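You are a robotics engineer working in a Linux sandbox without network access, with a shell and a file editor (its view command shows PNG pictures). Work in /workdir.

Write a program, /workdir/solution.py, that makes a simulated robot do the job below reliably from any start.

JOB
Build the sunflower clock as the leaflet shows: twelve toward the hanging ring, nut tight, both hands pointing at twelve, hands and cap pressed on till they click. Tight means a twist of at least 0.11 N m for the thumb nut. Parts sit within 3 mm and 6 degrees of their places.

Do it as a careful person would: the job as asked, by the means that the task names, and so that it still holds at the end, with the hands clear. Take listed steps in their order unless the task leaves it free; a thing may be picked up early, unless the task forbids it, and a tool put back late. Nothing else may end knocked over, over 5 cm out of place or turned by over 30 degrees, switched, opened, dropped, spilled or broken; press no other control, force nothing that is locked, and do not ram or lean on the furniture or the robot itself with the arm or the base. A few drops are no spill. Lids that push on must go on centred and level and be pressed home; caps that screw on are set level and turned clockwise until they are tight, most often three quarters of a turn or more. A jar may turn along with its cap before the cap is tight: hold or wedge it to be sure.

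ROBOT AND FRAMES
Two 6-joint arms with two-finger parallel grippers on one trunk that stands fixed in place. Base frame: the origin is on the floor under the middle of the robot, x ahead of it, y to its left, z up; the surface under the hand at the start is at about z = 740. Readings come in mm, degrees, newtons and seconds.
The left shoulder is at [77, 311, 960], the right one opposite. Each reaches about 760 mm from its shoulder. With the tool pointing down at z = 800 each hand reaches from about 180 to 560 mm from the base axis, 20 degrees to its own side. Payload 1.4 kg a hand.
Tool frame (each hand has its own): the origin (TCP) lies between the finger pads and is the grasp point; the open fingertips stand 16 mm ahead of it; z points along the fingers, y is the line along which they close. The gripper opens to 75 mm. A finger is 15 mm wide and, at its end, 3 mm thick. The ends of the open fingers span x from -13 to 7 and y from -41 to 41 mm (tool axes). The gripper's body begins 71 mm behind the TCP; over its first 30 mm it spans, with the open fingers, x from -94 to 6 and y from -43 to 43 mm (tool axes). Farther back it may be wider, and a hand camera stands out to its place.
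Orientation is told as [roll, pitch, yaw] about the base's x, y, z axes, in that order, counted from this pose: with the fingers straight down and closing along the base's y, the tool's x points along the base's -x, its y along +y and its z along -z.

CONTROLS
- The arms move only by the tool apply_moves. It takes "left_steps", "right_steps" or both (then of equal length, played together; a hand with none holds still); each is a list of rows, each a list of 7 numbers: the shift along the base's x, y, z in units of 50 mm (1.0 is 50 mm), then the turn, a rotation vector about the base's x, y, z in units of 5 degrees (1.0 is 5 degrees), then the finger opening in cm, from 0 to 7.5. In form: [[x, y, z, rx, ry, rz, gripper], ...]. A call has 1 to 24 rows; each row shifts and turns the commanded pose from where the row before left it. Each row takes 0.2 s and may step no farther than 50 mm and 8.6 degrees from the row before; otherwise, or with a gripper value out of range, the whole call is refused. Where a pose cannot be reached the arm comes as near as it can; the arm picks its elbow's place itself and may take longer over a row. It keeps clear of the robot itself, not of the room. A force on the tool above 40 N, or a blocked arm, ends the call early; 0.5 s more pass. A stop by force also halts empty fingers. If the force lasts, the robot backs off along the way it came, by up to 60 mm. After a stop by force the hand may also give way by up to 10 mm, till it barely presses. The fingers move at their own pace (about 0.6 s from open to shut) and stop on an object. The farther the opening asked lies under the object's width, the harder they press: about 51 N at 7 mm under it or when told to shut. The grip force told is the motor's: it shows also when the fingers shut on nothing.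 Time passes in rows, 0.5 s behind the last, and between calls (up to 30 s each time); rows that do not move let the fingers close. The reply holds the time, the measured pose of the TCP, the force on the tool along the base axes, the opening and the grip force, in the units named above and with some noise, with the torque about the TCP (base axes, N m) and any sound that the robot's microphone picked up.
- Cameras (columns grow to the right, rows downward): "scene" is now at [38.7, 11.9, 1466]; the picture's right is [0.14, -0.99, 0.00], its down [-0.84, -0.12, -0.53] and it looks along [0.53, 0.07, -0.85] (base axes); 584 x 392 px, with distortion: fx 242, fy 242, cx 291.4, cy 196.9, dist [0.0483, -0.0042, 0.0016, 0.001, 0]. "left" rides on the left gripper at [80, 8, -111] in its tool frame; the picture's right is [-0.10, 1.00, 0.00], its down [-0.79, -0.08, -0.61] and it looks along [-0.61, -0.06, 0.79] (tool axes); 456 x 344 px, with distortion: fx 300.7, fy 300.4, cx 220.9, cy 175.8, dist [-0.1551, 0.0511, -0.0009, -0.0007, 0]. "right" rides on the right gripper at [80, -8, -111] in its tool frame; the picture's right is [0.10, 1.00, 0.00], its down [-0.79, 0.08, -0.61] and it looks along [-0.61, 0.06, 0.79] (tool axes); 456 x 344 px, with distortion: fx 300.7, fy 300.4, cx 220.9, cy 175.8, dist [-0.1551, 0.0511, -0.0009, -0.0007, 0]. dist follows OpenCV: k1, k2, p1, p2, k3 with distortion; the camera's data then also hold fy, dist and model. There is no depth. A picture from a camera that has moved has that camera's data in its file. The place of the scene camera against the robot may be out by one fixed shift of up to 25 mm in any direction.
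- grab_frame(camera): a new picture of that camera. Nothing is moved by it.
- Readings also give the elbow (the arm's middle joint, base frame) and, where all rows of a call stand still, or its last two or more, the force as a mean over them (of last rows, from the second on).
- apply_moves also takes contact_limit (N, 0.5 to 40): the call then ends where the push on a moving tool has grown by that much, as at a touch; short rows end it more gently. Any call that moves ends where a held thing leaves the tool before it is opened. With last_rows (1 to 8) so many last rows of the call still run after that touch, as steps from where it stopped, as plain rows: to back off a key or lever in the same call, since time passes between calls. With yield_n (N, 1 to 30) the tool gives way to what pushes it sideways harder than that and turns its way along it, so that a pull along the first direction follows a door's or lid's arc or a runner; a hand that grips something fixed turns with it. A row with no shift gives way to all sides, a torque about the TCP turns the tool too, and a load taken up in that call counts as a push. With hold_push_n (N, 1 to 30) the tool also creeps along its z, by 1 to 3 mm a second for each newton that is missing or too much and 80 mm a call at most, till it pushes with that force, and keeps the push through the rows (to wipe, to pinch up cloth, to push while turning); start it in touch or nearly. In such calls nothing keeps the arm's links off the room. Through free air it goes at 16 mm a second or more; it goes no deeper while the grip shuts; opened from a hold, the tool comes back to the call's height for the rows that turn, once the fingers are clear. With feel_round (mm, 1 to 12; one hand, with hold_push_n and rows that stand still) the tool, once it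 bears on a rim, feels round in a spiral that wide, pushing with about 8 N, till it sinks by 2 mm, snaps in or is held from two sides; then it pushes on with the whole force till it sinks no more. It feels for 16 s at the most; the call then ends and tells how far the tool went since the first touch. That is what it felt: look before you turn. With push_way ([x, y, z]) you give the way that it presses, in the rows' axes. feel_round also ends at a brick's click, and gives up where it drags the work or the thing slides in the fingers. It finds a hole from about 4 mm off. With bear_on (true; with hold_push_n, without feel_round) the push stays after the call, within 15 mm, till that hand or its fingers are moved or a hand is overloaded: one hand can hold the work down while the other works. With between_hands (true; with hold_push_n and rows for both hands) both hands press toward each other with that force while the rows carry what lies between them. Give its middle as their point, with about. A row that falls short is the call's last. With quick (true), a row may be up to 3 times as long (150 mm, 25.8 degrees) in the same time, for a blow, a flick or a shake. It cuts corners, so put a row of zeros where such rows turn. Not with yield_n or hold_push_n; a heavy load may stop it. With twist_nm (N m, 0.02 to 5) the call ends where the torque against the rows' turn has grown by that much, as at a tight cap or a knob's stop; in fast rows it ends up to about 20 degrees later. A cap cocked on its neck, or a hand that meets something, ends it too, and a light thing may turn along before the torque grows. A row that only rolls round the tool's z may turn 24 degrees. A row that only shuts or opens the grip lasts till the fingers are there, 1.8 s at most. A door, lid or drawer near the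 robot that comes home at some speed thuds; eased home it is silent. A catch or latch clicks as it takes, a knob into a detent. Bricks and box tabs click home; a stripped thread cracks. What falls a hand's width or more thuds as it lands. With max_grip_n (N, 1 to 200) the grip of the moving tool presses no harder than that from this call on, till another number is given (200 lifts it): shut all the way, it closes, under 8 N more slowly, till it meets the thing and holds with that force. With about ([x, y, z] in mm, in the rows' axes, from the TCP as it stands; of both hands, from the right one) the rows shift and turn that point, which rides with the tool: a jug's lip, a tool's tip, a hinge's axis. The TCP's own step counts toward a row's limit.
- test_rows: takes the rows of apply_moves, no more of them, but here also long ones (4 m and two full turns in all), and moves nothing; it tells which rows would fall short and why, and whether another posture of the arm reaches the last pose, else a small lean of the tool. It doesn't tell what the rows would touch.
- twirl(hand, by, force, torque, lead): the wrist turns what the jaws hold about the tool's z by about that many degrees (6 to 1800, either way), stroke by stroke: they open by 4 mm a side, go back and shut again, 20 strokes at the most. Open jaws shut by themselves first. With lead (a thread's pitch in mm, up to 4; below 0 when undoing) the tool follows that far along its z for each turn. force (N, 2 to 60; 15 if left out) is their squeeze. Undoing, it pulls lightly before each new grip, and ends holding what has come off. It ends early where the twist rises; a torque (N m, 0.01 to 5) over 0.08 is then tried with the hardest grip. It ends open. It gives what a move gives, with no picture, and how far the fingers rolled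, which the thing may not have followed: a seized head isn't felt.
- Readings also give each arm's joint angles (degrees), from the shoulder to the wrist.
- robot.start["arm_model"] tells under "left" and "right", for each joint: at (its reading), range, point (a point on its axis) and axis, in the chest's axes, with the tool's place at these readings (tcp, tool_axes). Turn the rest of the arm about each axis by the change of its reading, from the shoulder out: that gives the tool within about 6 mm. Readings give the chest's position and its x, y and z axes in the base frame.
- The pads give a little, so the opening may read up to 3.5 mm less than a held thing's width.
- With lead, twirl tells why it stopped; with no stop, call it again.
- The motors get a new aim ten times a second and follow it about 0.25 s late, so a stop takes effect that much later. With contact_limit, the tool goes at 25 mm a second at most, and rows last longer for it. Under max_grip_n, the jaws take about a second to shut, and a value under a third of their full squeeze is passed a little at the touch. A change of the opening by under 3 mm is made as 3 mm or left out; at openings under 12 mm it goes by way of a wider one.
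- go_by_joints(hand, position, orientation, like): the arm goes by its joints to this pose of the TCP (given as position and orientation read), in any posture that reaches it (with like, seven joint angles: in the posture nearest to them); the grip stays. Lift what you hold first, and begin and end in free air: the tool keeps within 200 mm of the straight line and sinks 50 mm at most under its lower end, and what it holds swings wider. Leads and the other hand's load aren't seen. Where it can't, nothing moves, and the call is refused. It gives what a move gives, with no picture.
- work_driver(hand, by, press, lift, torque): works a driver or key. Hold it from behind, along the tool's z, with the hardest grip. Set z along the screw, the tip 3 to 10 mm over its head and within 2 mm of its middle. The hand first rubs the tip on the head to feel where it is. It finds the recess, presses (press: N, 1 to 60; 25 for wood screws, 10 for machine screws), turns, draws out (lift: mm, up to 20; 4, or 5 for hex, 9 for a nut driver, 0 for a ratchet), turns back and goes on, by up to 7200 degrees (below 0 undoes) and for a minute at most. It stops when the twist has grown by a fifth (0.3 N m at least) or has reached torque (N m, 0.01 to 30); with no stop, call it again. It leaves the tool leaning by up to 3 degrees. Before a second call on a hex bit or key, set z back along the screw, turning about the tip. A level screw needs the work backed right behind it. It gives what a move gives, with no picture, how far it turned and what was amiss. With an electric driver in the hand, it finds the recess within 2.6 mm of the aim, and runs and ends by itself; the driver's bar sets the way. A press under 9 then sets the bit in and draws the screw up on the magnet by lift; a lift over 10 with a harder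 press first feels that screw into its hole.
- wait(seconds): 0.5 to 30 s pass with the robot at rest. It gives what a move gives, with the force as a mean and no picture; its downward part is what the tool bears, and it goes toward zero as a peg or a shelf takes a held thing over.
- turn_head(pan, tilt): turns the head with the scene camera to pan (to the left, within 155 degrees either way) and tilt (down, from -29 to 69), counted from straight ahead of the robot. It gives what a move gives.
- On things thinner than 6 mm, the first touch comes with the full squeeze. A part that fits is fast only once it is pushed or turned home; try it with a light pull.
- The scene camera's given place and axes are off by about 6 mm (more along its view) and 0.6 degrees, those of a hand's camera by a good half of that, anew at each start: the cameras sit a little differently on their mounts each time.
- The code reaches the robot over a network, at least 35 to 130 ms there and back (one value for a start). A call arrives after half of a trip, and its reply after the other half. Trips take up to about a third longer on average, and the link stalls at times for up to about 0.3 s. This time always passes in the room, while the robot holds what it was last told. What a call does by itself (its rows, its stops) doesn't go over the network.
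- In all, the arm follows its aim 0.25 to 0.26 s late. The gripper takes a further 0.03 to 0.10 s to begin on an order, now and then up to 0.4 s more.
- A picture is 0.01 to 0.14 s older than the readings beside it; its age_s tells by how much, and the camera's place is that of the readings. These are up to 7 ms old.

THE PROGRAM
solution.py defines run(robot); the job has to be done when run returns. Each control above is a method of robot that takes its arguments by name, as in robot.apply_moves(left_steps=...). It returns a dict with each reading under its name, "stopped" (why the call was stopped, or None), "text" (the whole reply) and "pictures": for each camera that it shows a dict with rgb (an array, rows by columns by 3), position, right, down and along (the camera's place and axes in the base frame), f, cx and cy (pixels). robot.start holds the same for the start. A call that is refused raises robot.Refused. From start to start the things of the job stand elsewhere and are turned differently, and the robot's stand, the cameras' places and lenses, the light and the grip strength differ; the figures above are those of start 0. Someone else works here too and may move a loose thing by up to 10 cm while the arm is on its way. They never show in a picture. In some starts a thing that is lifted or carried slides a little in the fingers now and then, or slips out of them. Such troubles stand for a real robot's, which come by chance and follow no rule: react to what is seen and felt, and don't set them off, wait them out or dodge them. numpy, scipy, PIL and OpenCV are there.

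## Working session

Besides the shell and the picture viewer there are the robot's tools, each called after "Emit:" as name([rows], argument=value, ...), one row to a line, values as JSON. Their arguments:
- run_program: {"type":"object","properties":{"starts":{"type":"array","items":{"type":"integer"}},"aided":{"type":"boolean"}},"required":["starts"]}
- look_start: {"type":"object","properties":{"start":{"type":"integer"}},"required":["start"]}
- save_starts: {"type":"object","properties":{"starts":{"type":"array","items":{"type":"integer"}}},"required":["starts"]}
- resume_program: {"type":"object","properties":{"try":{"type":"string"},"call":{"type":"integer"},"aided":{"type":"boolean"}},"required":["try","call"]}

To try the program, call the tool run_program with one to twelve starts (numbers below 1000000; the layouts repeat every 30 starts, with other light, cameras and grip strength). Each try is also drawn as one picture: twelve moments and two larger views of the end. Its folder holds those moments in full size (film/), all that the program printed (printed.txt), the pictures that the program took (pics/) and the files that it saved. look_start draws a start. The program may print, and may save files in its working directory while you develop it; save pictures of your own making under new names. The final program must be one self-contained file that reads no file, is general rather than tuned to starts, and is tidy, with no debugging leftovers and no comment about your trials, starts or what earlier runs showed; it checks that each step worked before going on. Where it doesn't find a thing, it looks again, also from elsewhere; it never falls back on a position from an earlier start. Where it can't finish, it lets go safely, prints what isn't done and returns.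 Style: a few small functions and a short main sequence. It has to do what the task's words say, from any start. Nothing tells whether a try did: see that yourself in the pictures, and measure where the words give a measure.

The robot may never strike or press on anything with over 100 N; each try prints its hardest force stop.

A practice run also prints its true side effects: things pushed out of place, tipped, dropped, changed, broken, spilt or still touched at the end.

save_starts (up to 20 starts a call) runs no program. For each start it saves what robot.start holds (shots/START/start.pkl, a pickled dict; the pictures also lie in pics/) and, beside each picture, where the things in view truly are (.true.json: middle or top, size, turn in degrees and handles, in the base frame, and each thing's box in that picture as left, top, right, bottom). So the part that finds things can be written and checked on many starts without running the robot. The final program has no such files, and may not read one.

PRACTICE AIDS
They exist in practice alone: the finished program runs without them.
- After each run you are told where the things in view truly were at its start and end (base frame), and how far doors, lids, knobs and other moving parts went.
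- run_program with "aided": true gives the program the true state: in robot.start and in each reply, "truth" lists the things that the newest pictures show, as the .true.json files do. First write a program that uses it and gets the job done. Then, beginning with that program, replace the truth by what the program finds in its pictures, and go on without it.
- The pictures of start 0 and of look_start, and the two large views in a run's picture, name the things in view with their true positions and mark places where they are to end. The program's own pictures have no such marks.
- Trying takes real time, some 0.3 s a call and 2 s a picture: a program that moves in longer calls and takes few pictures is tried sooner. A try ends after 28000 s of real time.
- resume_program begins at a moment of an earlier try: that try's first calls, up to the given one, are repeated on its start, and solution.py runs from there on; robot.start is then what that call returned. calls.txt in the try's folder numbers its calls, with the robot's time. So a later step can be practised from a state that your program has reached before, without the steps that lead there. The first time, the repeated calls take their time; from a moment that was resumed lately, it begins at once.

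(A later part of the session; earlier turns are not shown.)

Emit:
run_program(starts=[234,211,215,219,221,223,225,227,202,233,238,230])

```text
start 234: the program ran to its end; ended at 1442 s after 1192 calls; force stops 0; side effects: none; picture: runs/054_start234/film.png
truly, at the start (base frame, mm): clock back middle [567.0, 105.0, 794.0], turned -90.0 degrees; wooden petal middle [392.0, 480.0, 754.0], turned 40.0 degrees; wooden petal middle [427.0, 307.0, 754.0], turned 146.0 degrees; wooden petal middle [585.0, 329.0, 754.0], turned 90.0 degrees; wooden petal middle [710.0, 360.0, 754.0], turned 179.0 degrees; wooden petal middle [374.0, -93.0, 752.0], turned -13.0 degrees; wooden petal middle [402.0, -314.0, 754.0], turned 99.0 degrees; wooden petal middle [585.0, 454.0, 754.0], turned 90.0 degrees; wooden petal middle [678.0, 436.0, 754.0], turned -15.0 degrees; seed face middle [630.0, -135.0, 758.0], turned -90.0 degrees; thumb nut middle [518.0, 512.0, 753.0], turned -177.0 degrees; hour hand middle [461.0, -230.0, 753.0], turned -90.0 degrees; minute hand middle [581.0, -255.0, 753.0], turned -90.0 degrees; end cap middle [476.0, 489.0, 755.0], turned 123.0 degrees; sponge middle [485.0, -555.0, 896.0]; sunflower clock parts board middle [555.0, 105.0, 744.0], turned -90.0 degrees
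truly, at the end (base frame, mm): clock back middle [454.0, 51.0, 794.0], turned -88.0 degrees; wooden petal middle [517.0, 86.0, 778.0], turned 25.0 degrees; wooden petal middle [520.0, 21.0, 778.0], turned -21.0 degrees; wooden petal middle [471.0, 129.0, 778.0], turned 69.0 degrees; wooden petal middle [365.0, 15.0, 778.0], turned -155.0 degrees; wooden petal middle [475.0, -26.0, 778.0], turned -66.0 degrees; wooden petal middle [411.0, -29.0, 778.0], turned -110.0 degrees; wooden petal middle [406.0, 128.0, 778.0], turned 114.0 degrees; wooden petal middle [363.0, 80.0, 778.0], turned 160.0 degrees; seed face middle [441.0, 51.0, 792.0], turned -88.0 degrees; thumb nut middle [441.0, 50.0, 805.0], turned 93.0 degrees; hour hand middle [457.0, 51.0, 817.0], turned -88.0 degrees; minute hand middle [467.0, 51.0, 828.0], turned -88.0 degrees; end cap middle [441.0, 50.0, 839.0], turned 68.0 degrees; coffee bean beaker middle [340.0, -650.0, 920.0], turned 90.0 degrees; sponge middle [485.0, -555.0, 896.0]
The clock is built.

start 211: the program ran to its end; ended at 1612 s after 1475 calls; force stops 0; side effects: none; picture: runs/054_start211/film.png
truly, at the start (base frame, mm): clock back middle [567.0, 105.0, 794.0], turned -90.0 degrees; wooden petal middle [346.0, 299.0, 750.0], turned -13.0 degrees; wooden petal middle [477.0, 394.0, 754.0], turned 88.0 degrees; wooden petal middle [585.0, 329.0, 754.0], turned 90.0 degrees; wooden petal middle [660.0, 329.0, 754.0], turned 90.0 degrees; wooden petal middle [285.0, 14.0, 745.0], turned 73.0 degrees; wooden petal middle [510.0, -119.0, 754.0], turned -90.0 degrees; wooden petal middle [585.0, 454.0, 754.0], turned 90.0 degrees; wooden petal middle [679.0, 492.0, 754.0], turned 7.0 degrees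; seed face middle [630.0, -135.0, 758.0], turned -90.0 degrees; thumb nut middle [512.0, 515.0, 753.0], turned 32.0 degrees; hour hand middle [461.0, -230.0, 753.0], turned -90.0 degrees; end cap middle [371.0, 435.0, 747.0], turned -92.0 degrees; sunflower clock parts board middle [555.0, 105.0, 744.0], turned -90.0 degrees
truly, at the end (base frame, mm): clock back middle [462.0, 52.0, 794.0], turned -88.0 degrees; wooden petal middle [528.0, 22.0, 778.0], turned -21.0 degrees; wooden petal middle [527.0, 87.0, 778.0], turned 25.0 degrees; wooden petal middle [480.0, 131.0, 778.0], turned 69.0 degrees; wooden petal middle [371.0, 81.0, 778.0], turned 160.0 degrees; wooden petal middle [485.0, -25.0, 778.0], turned -65.0 degrees; wooden petal middle [421.0, -27.0, 778.0], turned -110.0 degrees; wooden petal middle [415.0, 129.0, 778.0], turned 114.0 degrees; wooden petal middle [373.0, 16.0, 778.0], turned -155.0 degrees; seed face middle [449.0, 52.0, 792.0], turned -87.0 degrees; thumb nut middle [450.0, 51.0, 805.0], turned -52.0 degrees; hour hand middle [465.0, 52.0, 817.0], turned -88.0 degrees; minute hand middle [475.0, 53.0, 828.0], turned -87.0 degrees; end cap middle [450.0, 51.0, 839.0], turned 170.0 degrees; coffee bean beaker middle [340.0, -650.0, 920.0], turned 90.0 degrees; sponge middle [485.0, -555.0, 896.0]
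Missed: the petal did not go in.
The clock is built.

start 215: the program ran to its end; ended at 1329 s after 1083 calls; force stops 0; side effects: none; picture: runs/054_start215/film.png
truly, at the start (base frame, mm): clock back middle [567.0, 105.0, 794.0], turned -90.0 degrees; wooden petal middle [404.0, 299.0, 754.0], turned 37.0 degrees; wooden petal middle [505.0, 343.0, 754.0], turned -103.0 degrees; wooden petal middle [585.0, 329.0, 754.0], turned 90.0 degrees; wooden petal middle [660.0, 329.0, 754.0], turned 90.0 degrees; wooden petal middle [475.0, -129.0, 754.0], turned 163.0 degrees; wooden petal middle [320.0, -16.0, 745.0], turned 49.0 degrees; wooden petal middle [551.0, 536.0, 752.0], turned -152.0 degrees; wooden petal middle [668.0, 482.0, 754.0], turned -120.0 degrees; seed face middle [630.0, -135.0, 758.0], turned -90.0 degrees; thumb nut middle [505.0, 435.0, 753.0], turned -90.0 degrees; hour hand middle [461.0, -230.0, 753.0], turned -90.0 degrees; end cap middle [403.0, 475.0, 755.0], turned -106.0 degrees; sunflower clock parts board middle [555.0, 105.0, 744.0], turned -90.0 degrees
truly, at the end (base frame, mm): clock back middle [452.0, 48.0, 794.0], turned -89.0 degrees; wooden petal middle [519.0, 17.0, 778.0], turned -21.0 degrees; wooden petal middle [517.0, 82.0, 778.0], turned 25.0 degrees; wooden petal middle [470.0, 127.0, 778.0], turned 70.0 degrees; wooden petal middle [362.0, 77.0, 778.0], turned 160.0 degrees; wooden petal middle [410.0, -30.0, 778.0], turned -112.0 degrees; wooden petal middle [473.0, -29.0, 778.0], turned -67.0 degrees; wooden petal middle [407.0, 125.0, 778.0], turned 113.0 degrees; wooden petal middle [363.0, 13.0, 778.0], turned -156.0 degrees; seed face middle [440.0, 48.0, 792.0], turned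 -89.0 degrees; thumb nut middle [440.0, 48.0, 805.0], turned -173.0 degrees; hour hand middle [456.0, 48.0, 817.0], turned -88.0 degrees; minute hand middle [466.0, 48.0, 828.0], turned -89.0 degrees; end cap middle [440.0, 48.0, 839.0], turned -166.0 degrees; coffee bean beaker middle [340.0, -650.0, 920.0], turned 90.0 degrees; sponge middle [485.0, -555.0, 896.0]
The clock is built.

start 219: the program ran to its end; ended at 1347 s after 1088 calls; force stops 0; side effects: none; picture: runs/054_start219/film.png
truly, at the start (base frame, mm): clock back middle [567.0, 105.0, 794.0], turned -90.0 degrees; wooden petal middle [420.0, 345.0, 754.0], turned 95.0 degrees; wooden petal middle [510.0, 329.0, 754.0], turned 90.0 degrees; wooden petal middle [585.0, 329.0, 754.0], turned 90.0 degrees; wooden petal middle [660.0, 329.0, 754.0], turned 90.0 degrees; wooden petal middle [353.0, 23.0, 750.0], turned 132.0 degrees; wooden petal middle [449.0, -129.0, 754.0], turned -130.0 degrees; wooden petal middle [579.0, 533.0, 753.0], turned -61.0 degrees; wooden petal middle [694.0, 476.0, 754.0], turned 153.0 degrees; seed face middle [630.0, -135.0, 758.0], turned -90.0 degrees; thumb nut middle [495.0, 459.0, 753.0], turned 72.0 degrees; hour hand middle [461.0, -230.0, 753.0], turned -90.0 degrees; end cap middle [318.0, 311.0, 746.0], turned 141.0 degrees; sunflower clock parts board middle [555.0, 105.0, 744.0], turned -90.0 degrees
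truly, at the end (base frame, mm): clock back middle [454.0, 47.0, 794.0], turned -89.0 degrees; wooden petal middle [521.0, 17.0, 778.0], turned -21.0 degrees; wooden petal middle [519.0, 81.0, 778.0], turned 25.0 degrees; wooden petal middle [472.0, 126.0, 778.0], turned 70.0 degrees; wooden petal middle [363.0, 78.0, 778.0], turned 159.0 degrees; wooden petal middle [475.0, -30.0, 778.0], turned -68.0 degrees; wooden petal middle [411.0, -32.0, 778.0], turned -111.0 degrees; wooden petal middle [408.0, 125.0, 778.0], turned 113.0 degrees; wooden petal middle [364.0, 12.0, 778.0], turned -156.0 degrees; seed face middle [442.0, 47.0, 792.0], turned -89.0 degrees; thumb nut middle [442.0, 47.0, 805.0], turned -22.0 degrees; hour hand middle [458.0, 47.0, 817.0], turned -89.0 degrees; minute hand middle [468.0, 47.0, 828.0], turned -89.0 degrees; end cap middle [442.0, 47.0, 839.0], turned 117.0 degrees; coffee bean beaker middle [340.0, -650.0, 920.0], turned 90.0 degrees; sponge middle [485.0, -555.0, 896.0]
The clock is built.

start 221: the program ran to its end; ended at 1209 s after 1031 calls; force stops 0; side effects: none; picture: runs/054_start221/film.png
truly, at the start (base frame, mm): clock back middle [561.0, 51.0, 794.0], turned -90.0 degrees; wooden petal middle [339.0, 215.0, 750.0], turned -2.0 degrees; wooden petal middle [313.0, 312.0, 745.0], turned 54.0 degrees; wooden petal middle [577.0, 275.0, 754.0], turned 90.0 degrees; wooden petal middle [652.0, 275.0, 754.0], turned 90.0 degrees; wooden petal middle [308.0, -56.0, 745.0], turned -42.0 degrees; wooden petal middle [505.0, -174.0, 754.0], turned -90.0 degrees; wooden petal middle [582.0, 432.0, 754.0], turned 96.0 degrees; wooden petal middle [688.0, 401.0, 754.0], turned 81.0 degrees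; seed face middle [625.0, -189.0, 758.0], turned -90.0 degrees; thumb nut middle [473.0, 364.0, 753.0], turned -140.0 degrees; hour hand middle [457.0, -285.0, 753.0], turned -90.0 degrees; end cap middle [409.0, 356.0, 755.0], turned 112.0 degrees; sunflower clock parts board middle [548.0, 51.0, 744.0], turned -90.0 degrees
truly, at the end (base frame, mm): clock back middle [448.0, 46.0, 794.0], turned -88.0 degrees; wooden petal middle [512.0, 80.0, 778.0], turned 24.0 degrees; wooden petal middle [515.0, 16.0, 778.0], turned -20.0 degrees; wooden petal middle [466.0, 125.0, 778.0], turned 69.0 degrees; wooden petal middle [357.0, 75.0, 778.0], turned 160.0 degrees; wooden petal middle [471.0, -31.0, 778.0], turned -65.0 degrees; wooden petal middle [406.0, -35.0, 778.0], turned -111.0 degrees; wooden petal middle [401.0, 123.0, 778.0], turned 115.0 degrees; wooden petal middle [359.0, 10.0, 778.0], turned -155.0 degrees; seed face middle [436.0, 46.0, 792.0], turned -87.0 degrees; thumb nut middle [436.0, 46.0, 805.0], turned 128.0 degrees; hour hand middle [451.0, 46.0, 817.0], turned -88.0 degrees; minute hand middle [461.0, 46.0, 828.0], turned -88.0 degrees; end cap middle [436.0, 46.0, 839.0], turned 62.0 degrees; sponge middle [485.0, -605.0, 896.0]
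Missed: the minute hand is out of reach.
The clock is built.

start 223: the program ran to its end; ended at 1418 s after 1173 calls; force stops 0; side effects: none; picture: runs/054_start223/film.png
truly, at the start (base frame, mm): clock back middle [567.0, 105.0, 794.0], turned -90.0 degrees; wooden petal middle [367.0, 317.0, 752.0], turned -31.0 degrees; wooden petal middle [499.0, 306.0, 754.0], turned 63.0 degrees; wooden petal middle [585.0, 329.0, 754.0], turned 90.0 degrees; wooden petal middle [699.0, 391.0, 754.0], turned 8.0 degrees; wooden petal middle [361.0, -141.0, 751.0], turned 151.0 degrees; wooden petal middle [510.0, -119.0, 754.0], turned -90.0 degrees; wooden petal middle [564.0, 483.0, 754.0], turned -92.0 degrees; wooden petal middle [657.0, 528.0, 754.0], turned -43.0 degrees; seed face middle [627.0, -149.0, 758.0], turned 10.0 degrees; thumb nut middle [506.0, 507.0, 753.0], turned -92.0 degrees; hour hand middle [461.0, -230.0, 753.0], turned -90.0 degrees; minute hand middle [581.0, -255.0, 753.0], turned -90.0 degrees; end cap middle [266.0, 456.0, 746.0], turned 61.0 degrees; sunflower clock parts board middle [555.0, 105.0, 744.0], turned -90.0 degrees
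truly, at the end (base frame, mm): clock back middle [457.0, 53.0, 794.0], turned -88.0 degrees; wooden petal middle [525.0, 23.0, 778.0], turned -20.0 degrees; wooden petal middle [520.0, 89.0, 778.0], turned 26.0 degrees; wooden petal middle [473.0, 132.0, 778.0], turned 70.0 degrees; wooden petal middle [367.0, 17.0, 778.0], turned -156.0 degrees; wooden petal middle [414.0, -27.0, 778.0], turned -110.0 degrees; wooden petal middle [479.0, -24.0, 778.0], turned -66.0 degrees; wooden petal middle [410.0, 130.0, 778.0], turned 114.0 degrees; wooden petal middle [365.0, 82.0, 778.0], turned 160.0 degrees; seed face middle [444.0, 53.0, 792.0], turned -88.0 degrees; thumb nut middle [444.0, 53.0, 805.0], turned 157.0 degrees; hour hand middle [460.0, 53.0, 817.0], turned -88.0 degrees; minute hand middle [470.0, 54.0, 828.0], turned -88.0 degrees; end cap middle [444.0, 53.0, 839.0], turned -43.0 degrees; coffee bean beaker middle [340.0, -650.0, 920.0], turned 90.0 degrees; sponge middle [485.0, -555.0, 896.0]
The clock is built.

start 225: the program ran to its end; ended at 1457 s after 1166 calls; force stops 0; side effects: none; picture: runs/054_start225/film.png
truly, at the start (base frame, mm): clock back middle [567.0, 105.0, 794.0], turned -90.0 degrees; wooden petal middle [436.0, 302.0, 754.0], turned 110.0 degrees; wooden petal middle [510.0, 329.0, 754.0], turned 90.0 degrees; wooden petal middle [585.0, 329.0, 754.0], turned 90.0 degrees; wooden petal middle [660.0, 329.0, 754.0], turned 90.0 degrees; wooden petal middle [340.0, -38.0, 750.0], turned -7.0 degrees; wooden petal middle [474.0, -316.0, 754.0], turned 109.0 degrees; wooden petal middle [525.0, 526.0, 754.0], turned -140.0 degrees; wooden petal middle [684.0, 473.0, 754.0], turned 75.0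 degrees; seed face middle [598.0, -136.0, 758.0], turned 39.0 degrees; thumb nut middle [505.0, 435.0, 753.0], turned -90.0 degrees; hour hand middle [461.0, -230.0, 753.0], turned -90.0 degrees; end cap middle [343.0, 379.0, 746.0], turned -142.0 degrees; sunflower clock parts board middle [555.0, 105.0, 744.0], turned -90.0 degrees
truly, at the end (base frame, mm): clock back middle [457.0, 52.0, 794.0], turned -87.0 degrees; wooden petal middle [523.0, 24.0, 778.0], turned -20.0 degrees; wooden petal middle [520.0, 88.0, 778.0], turned 26.0 degrees; wooden petal middle [410.0, 128.0, 778.0], turned 114.0 degrees; wooden petal middle [366.0, 79.0, 778.0], turned 160.0 degrees; wooden petal middle [480.0, -25.0, 778.0], turned -66.0 degrees; wooden petal middle [416.0, -30.0, 778.0], turned -110.0 degrees; wooden petal middle [474.0, 132.0, 778.0], turned 69.0 degrees; wooden petal middle [368.0, 15.0, 778.0], turned -154.0 degrees; seed face middle [444.0, 52.0, 792.0], turned -88.0 degrees; thumb nut middle [445.0, 51.0, 805.0], turned -162.0 degrees; hour hand middle [460.0, 52.0, 817.0], turned -88.0 degrees; minute hand middle [470.0, 53.0, 828.0], turned -87.0 degrees; end cap middle [445.0, 51.0, 839.0], turned 175.0 degrees; coffee bean beaker middle [340.0, -650.0, 920.0], turned 90.0 degrees; sponge middle [485.0, -555.0, 896.0]
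Missed: the petal is not where it was.
The clock is built.

start 227: the program ran to its end; ended at 1604 s after 1221 calls; force stops 0; side effects: none; picture: runs/054_start227/film.png
truly, at the start (base frame, mm): clock back middle [567.0, 105.0, 794.0], turned -90.0 degrees; wooden petal middle [405.0, 499.0, 754.0], turned -148.0 degrees; wooden petal middle [311.0, 318.0, 745.0], turned 33.0 degrees; wooden petal middle [585.0, 329.0, 754.0], turned 90.0 degrees; wooden petal middle [660.0, 329.0, 754.0], turned 90.0 degrees; wooden petal middle [418.0, -144.0, 754.0], turned 83.0 degrees; wooden petal middle [510.0, -119.0, 754.0], turned -90.0 degrees; wooden petal middle [558.0, 524.0, 754.0], turned 11.0 degrees; wooden petal middle [707.0, 488.0, 754.0], turned -57.0 degrees; seed face middle [625.0, -166.0, 758.0], turned 91.0 degrees; thumb nut middle [482.0, 370.0, 753.0], turned 143.0 degrees; hour hand middle [461.0, -230.0, 753.0], turned -90.0 degrees; minute hand middle [581.0, -255.0, 753.0], turned -90.0 degrees; end cap middle [223.0, 348.0, 746.0], turned -71.0 degrees; coffee bean beaker middle [340.0, -650.0, 920.0], turned 90.0 degrees; sponge middle [485.0, -555.0, 896.0]
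truly, at the end (base frame, mm): clock back middle [457.0, 48.0, 794.0], turned -90.0 degrees; wooden petal middle [521.0, 82.0, 778.0], turned 25.0 degrees; wooden petal middle [523.0, 16.0, 778.0], turned -22.0 degrees; wooden petal middle [476.0, 126.0, 778.0], turned 69.0 degrees; wooden petal middle [365.0, 82.0, 778.0], turned 157.0 degrees; wooden petal middle [411.0, -30.0, 778.0], turned -114.0 degrees; wooden petal middle [476.0, -31.0, 778.0], turned -69.0 degrees; wooden petal middle [411.0, 127.0, 778.0], turned 114.0 degrees; wooden petal middle [366.0, 16.0, 778.0], turned -158.0 degrees; seed face middle [445.0, 48.0, 792.0], turned -90.0 degrees; thumb nut middle [444.0, 48.0, 805.0], turned 52.0 degrees; hour hand middle [460.0, 48.0, 817.0], turned -90.0 degrees; minute hand middle [470.0, 48.0, 828.0], turned -90.0 degrees; end cap middle [444.0, 48.0, 839.0], turned -23.0 degrees; coffee bean beaker middle [340.0, -650.0, 920.0], turned 90.0 degrees; sponge middle [485.0, -555.0, 896.0]
The clock is built.

start 202: the program ran to its end; ended at 1324 s after 1049 calls; force stops 0; side effects: none; picture: runs/054_start202/film.png
truly, at the start (base frame, mm): clock back middle [546.0, 106.0, 794.0], turned -92.0 degrees; wooden petal middle [357.0, 313.0, 752.0], turned 35.0 degrees; wooden petal middle [253.0, 367.0, 745.0], turned 107.0 degrees; wooden petal middle [571.0, 330.0, 754.0], turned 88.0 degrees; wooden petal middle [670.0, 381.0, 754.0], turned 152.0 degrees; wooden petal middle [439.0, -315.0, 753.0], turned 34.0 degrees; wooden petal middle [341.0, -19.0, 751.0], turned 174.0 degrees; wooden petal middle [550.0, 429.0, 754.0], turned -177.0 degrees; wooden petal middle [683.0, 494.0, 754.0], turned -26.0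 degrees; seed face middle [602.0, -135.0, 758.0], turned -92.0 degrees; thumb nut middle [495.0, 519.0, 753.0], turned -124.0 degrees; hour hand middle [430.0, -225.0, 753.0], turned -92.0 degrees; end cap middle [448.0, 484.0, 755.0], turned 46.0 degrees; sunflower clock parts board middle [534.0, 107.0, 744.0], turned -92.0 degrees
truly, at the end (base frame, mm): clock back middle [434.0, 43.0, 794.0], turned -88.0 degrees; wooden petal middle [499.0, 77.0, 778.0], turned 24.0 degrees; wooden petal middle [501.0, 13.0, 778.0], turned -21.0 degrees; wooden petal middle [387.0, 121.0, 778.0], turned 114.0 degrees; wooden petal middle [341.0, 73.0, 778.0], turned 160.0 degrees; wooden petal middle [391.0, -37.0, 778.0], turned -111.0 degrees; wooden petal middle [455.0, -34.0, 778.0], turned -66.0 degrees; wooden petal middle [452.0, 122.0, 778.0], turned 70.0 degrees; wooden petal middle [344.0, 8.0, 778.0], turned -156.0 degrees; seed face middle [421.0, 43.0, 792.0], turned -88.0 degrees; thumb nut middle [422.0, 43.0, 805.0], turned 156.0 degrees; hour hand middle [437.0, 43.0, 817.0], turned -89.0 degrees; minute hand middle [447.0, 44.0, 828.0], turned -89.0 degrees; end cap middle [422.0, 43.0, 839.0], turned -13.0 degrees; coffee bean beaker middle [340.0, -650.0, 920.0], turned 90.0 degrees; sponge middle [485.0, -555.0, 896.0]
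The clock is built.

start 233: the program ran to its end; ended at 1442 s after 1109 calls; force stops 0; side effects: none; picture: runs/054_start233/film.png
truly, at the start (base frame, mm): clock back middle [533.0, 101.0, 794.0], turned -179.0 degrees; wooden petal middle [418.0, 407.0, 754.0], turned 22.0 degrees; wooden petal middle [299.0, 296.0, 745.0], turned -63.0 degrees; wooden petal middle [585.0, 329.0, 754.0], turned 90.0 degrees; wooden petal middle [698.0, 374.0, 754.0], turned -10.0 degrees; wooden petal middle [423.0, -85.0, 754.0], turned -1.0 degrees; wooden petal middle [510.0, -119.0, 754.0], turned -90.0 degrees; wooden petal middle [585.0, 454.0, 754.0], turned 90.0 degrees; wooden petal middle [710.0, 516.0, 754.0], turned 89.0 degrees; seed face middle [630.0, -135.0, 758.0], turned -90.0 degrees; thumb nut middle [487.0, 520.0, 753.0], turned 148.0 degrees; hour hand middle [461.0, -230.0, 753.0], turned -90.0 degrees; minute hand middle [581.0, -255.0, 753.0], turned -90.0 degrees; end cap middle [446.0, 467.0, 755.0], turned -78.0 degrees; sunflower clock parts board middle [555.0, 105.0, 744.0], turned -90.0 degrees
truly, at the end (base frame, mm): clock back middle [445.0, 32.0, 794.0], turned -178.0 degrees; wooden petal middle [522.0, 80.0, 778.0], turned 25.0 degrees; wooden petal middle [525.0, 14.0, 778.0], turned -20.0 degrees; wooden petal middle [475.0, 123.0, 778.0], turned 70.0 degrees; wooden petal middle [366.0, 73.0, 778.0], turned 160.0 degrees; wooden petal middle [481.0, -32.0, 778.0], turned -64.0 degrees; wooden petal middle [416.0, -35.0, 778.0], turned -110.0 degrees; wooden petal middle [411.0, 120.0, 778.0], turned 114.0 degrees; wooden petal middle [368.0, 8.0, 778.0], turned -155.0 degrees; seed face middle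 [444.0, 44.0, 792.0], turned -178.0 degrees; thumb nut middle [445.0, 44.0, 805.0], turned 36.0 degrees; hour hand middle [446.0, 28.0, 817.0], turned -178.0 degrees; minute hand middle [446.0, 18.0, 828.0], turned -178.0 degrees; end cap middle [445.0, 44.0, 839.0], turned -133.0 degrees; coffee bean beaker middle [340.0, -650.0, 920.0], turned 90.0 degrees; sponge middle [485.0, -555.0, 896.0]
Missed: the fingers did not get down beside the petal.
The clock is built.

start 238: the program ran to its end; ended at 1356 s after 1085 calls; force stops 0; side effects: none; picture: runs/054_start238/film.png
truly, at the start (base frame, mm): clock back middle [541.0, 108.0, 794.0], turned -91.0 degrees; wooden petal middle [324.0, 349.0, 745.0], turned -59.0 degrees; wooden petal middle [473.0, 326.0, 754.0], turned 109.0 degrees; wooden petal middle [562.0, 332.0, 754.0], turned 89.0 degrees; wooden petal middle [637.0, 331.0, 754.0], turned 89.0 degrees; wooden petal middle [333.0, -23.0, 745.0], turned -98.0 degrees; wooden petal middle [480.0, -115.0, 754.0], turned -91.0 degrees; wooden petal middle [564.0, 457.0, 754.0], turned 89.0 degrees; wooden petal middle [659.0, 499.0, 754.0], turned -57.0 degrees; seed face middle [599.0, -133.0, 758.0], turned -91.0 degrees; thumb nut middle [470.0, 493.0, 753.0], turned -123.0 degrees; hour hand middle [428.0, -225.0, 753.0], turned -91.0 degrees; end cap middle [384.0, 492.0, 755.0], turned 157.0 degrees; sunflower clock parts board middle [528.0, 108.0, 744.0], turned -91.0 degrees
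truly, at the end (base frame, mm): clock back middle [432.0, 45.0, 794.0], turned -89.0 degrees; wooden petal middle [499.0, 14.0, 778.0], turned -21.0 degrees; wooden petal middle [496.0, 78.0, 778.0], turned 24.0 degrees; wooden petal middle [451.0, 124.0, 778.0], turned 68.0 degrees; wooden petal middle [340.0, 76.0, 778.0], turned 159.0 degrees; wooden petal middle [454.0, -32.0, 778.0], turned -65.0 degrees; wooden petal middle [389.0, -34.0, 778.0], turned -112.0 degrees; wooden petal middle [386.0, 122.0, 778.0], turned 113.0 degrees; wooden petal middle [342.0, 10.0, 778.0], turned -156.0 degrees; seed face middle [419.0, 45.0, 792.0], turned -87.0 degrees; thumb nut middle [419.0, 44.0, 805.0], turned 136.0 degrees; hour hand middle [435.0, 45.0, 817.0], turned -89.0 degrees; minute hand middle [445.0, 45.0, 828.0], turned -89.0 degrees; end cap middle [419.0, 44.0, 839.0], turned 98.0 degrees; coffee bean beaker middle [340.0, -650.0, 920.0], turned 90.0 degrees; sponge middle [485.0, -555.0, 896.0]
Missed: the petal is not where it was.
The clock is built.

start 230: the program ran to its end; ended at 1460 s after 1116 calls; force stops 0; side effects: none; picture: runs/054_start230/film.png
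truly, at the start (base frame, mm): clock back middle [567.0, 105.0, 794.0], turned -90.0 degrees; wooden petal middle [258.0, 327.0, 745.0], turned 115.0 degrees; wooden petal middle [510.0, 329.0, 754.0], turned 90.0 degrees; wooden petal middle [585.0, 329.0, 754.0], turned 90.0 degrees; wooden petal middle [735.0, 467.0, 751.0], turned 98.0 degrees; wooden petal middle [277.0, -75.0, 745.0], turned 80.0 degrees; wooden petal middle [494.0, -98.0, 754.0], turned 29.0 degrees; wooden petal middle [575.0, 526.0, 754.0], turned 119.0 degrees; wooden petal middle [660.0, 454.0, 754.0], turned 90.0 degrees; seed face middle [630.0, -135.0, 758.0], turned -90.0 degrees; thumb nut middle [480.0, 468.0, 753.0], turned 68.0 degrees; hour hand middle [461.0, -230.0, 753.0], turned -90.0 degrees; minute hand middle [581.0, -255.0, 753.0], turned -90.0 degrees; end cap middle [439.0, 344.0, 755.0], turned 119.0 degrees; sunflower clock parts board middle [555.0, 105.0, 744.0], turned -90.0 degrees; sponge middle [485.0, -555.0, 896.0]
truly, at the end (base frame, mm): clock back middle [454.0, 49.0, 794.0], turned -88.0 degrees; wooden petal middle [521.0, 19.0, 778.0], turned -21.0 degrees; wooden petal middle [518.0, 85.0, 778.0], turned 25.0 degrees; wooden petal middle [471.0, 128.0, 778.0], turned 70.0 degrees; wooden petal middle [365.0, 13.0, 778.0], turned -155.0 degrees; wooden petal middle [477.0, -28.0, 778.0], turned -65.0 degrees; wooden petal middle [412.0, -31.0, 778.0], turned -110.0 degrees; wooden petal middle [407.0, 126.0, 778.0], turned 114.0 degrees; wooden petal middle [362.0, 79.0, 778.0], turned 160.0 degrees; seed face middle [441.0, 49.0, 792.0], turned -88.0 degrees; thumb nut middle [442.0, 49.0, 805.0], turned -7.0 degrees; hour hand middle [457.0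, 49.0, 817.0], turned -88.0 degrees; minute hand middle [467.0, 50.0, 828.0], turned -87.0 degrees; end cap middle [442.0, 49.0, 839.0], turned 80.0 degrees; coffee bean beaker middle [340.0, -650.0, 920.0], turned 90.0 degrees; sponge middle [485.0, -555.0, 896.0]
The clock is built.
```

```bash
cd /workdir; cmp solution.py /tmp/final054.py && echo same; wc -l solution.py; ls runs | tail -15; cat dev/verify.py
```

```text
same
1614 solution.py
053_start210
053_start213
053_start228
054_start202
054_start211
054_start215
054_start219
054_start221
054_start223
054_start225
054_start227
054_start230
054_start233
054_start234
054_start238
"""verify.py file: lines 'start cx cy yaw | 8 x (x y yaw) | face x y yaw | nut x y | hour x y yaw | minute x y yaw | cap x y'"""
import sys,numpy as np
wrap=lambda a,p=360:(a+p/2)%p-p/2
for l in open(sys.argv[1]):
    if not l.strip(): continue
    g=[np.array(x.split(),float) for x in l.split('|')]
    s,cx,cy,yaw=g[0]; h=np.radians(yaw+90); u=np.exp(1j*h); ax=cx+1j*cy-12*u
    cen=np.mean([ax,g[2][0]+1j*g[2][1],g[3][0]+1j*g[3][1],g[6][0]+1j*g[6][1]])
    P=g[1].reshape(8,3); z=(P[:,0]+1j*P[:,1]-cen)/u
    k=np.round((np.degrees(np.angle(z))-22.5)/45); d=z*np.exp(-1j*np.radians(22.5+45*k))-85
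    e=lambda a,r:abs(a[0]+1j*a[1]-cen-r*u)
    print(int(s),'slots',len(set(k%8)),'petal radial',d.real.round(1),'max',abs(d).max().round(1),'yaw',abs(wrap(P[:,2]-yaw-90-22.5-45*k)).max(),
      'face',e(g[2],0).round(1),wrap(g[2][2]-yaw),'hour',e(g[4],15.5).round(1),wrap(g[4][2]-yaw),'min',e(g[5],25.5).round(1),wrap(g[5][2]-yaw))
```

```bash
cd /workdir; ls runs/054_start227 runs/054_start227/film; for s in 234 211 215 219 221 223 225 227 202 233 238 230; do echo "== $s"; cat runs/054_start$s/printed.txt | tail -8; done
```

```text
runs/054_start227:
calls.txt
film
film.png
pics
printed.txt
solution.py

runs/054_start227/film:
00_0s.png
01_46s.png
02_82s.png
03_159s.png
04_246s.png
05_381s.png
06_558s.png
07_697s.png
08_853s.png
09_1109s.png
10_1364s.png
11_1604s.png
== 234
The clock is built.
== 211
Missed: the petal did not go in.
The clock is built.
== 215
The clock is built.
== 219
The clock is built.
== 221
Missed: the minute hand is out of reach.
The clock is built.
== 223
The clock is built.
== 225
Missed: the petal is not where it was.
The clock is built.
== 227
The clock is built.
== 202
The clock is built.
== 233
Missed: the fingers did not get down beside the petal.
The clock is built.
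== 238
Missed: the petal is not where it was.
The clock is built.
== 230
The clock is built.
```

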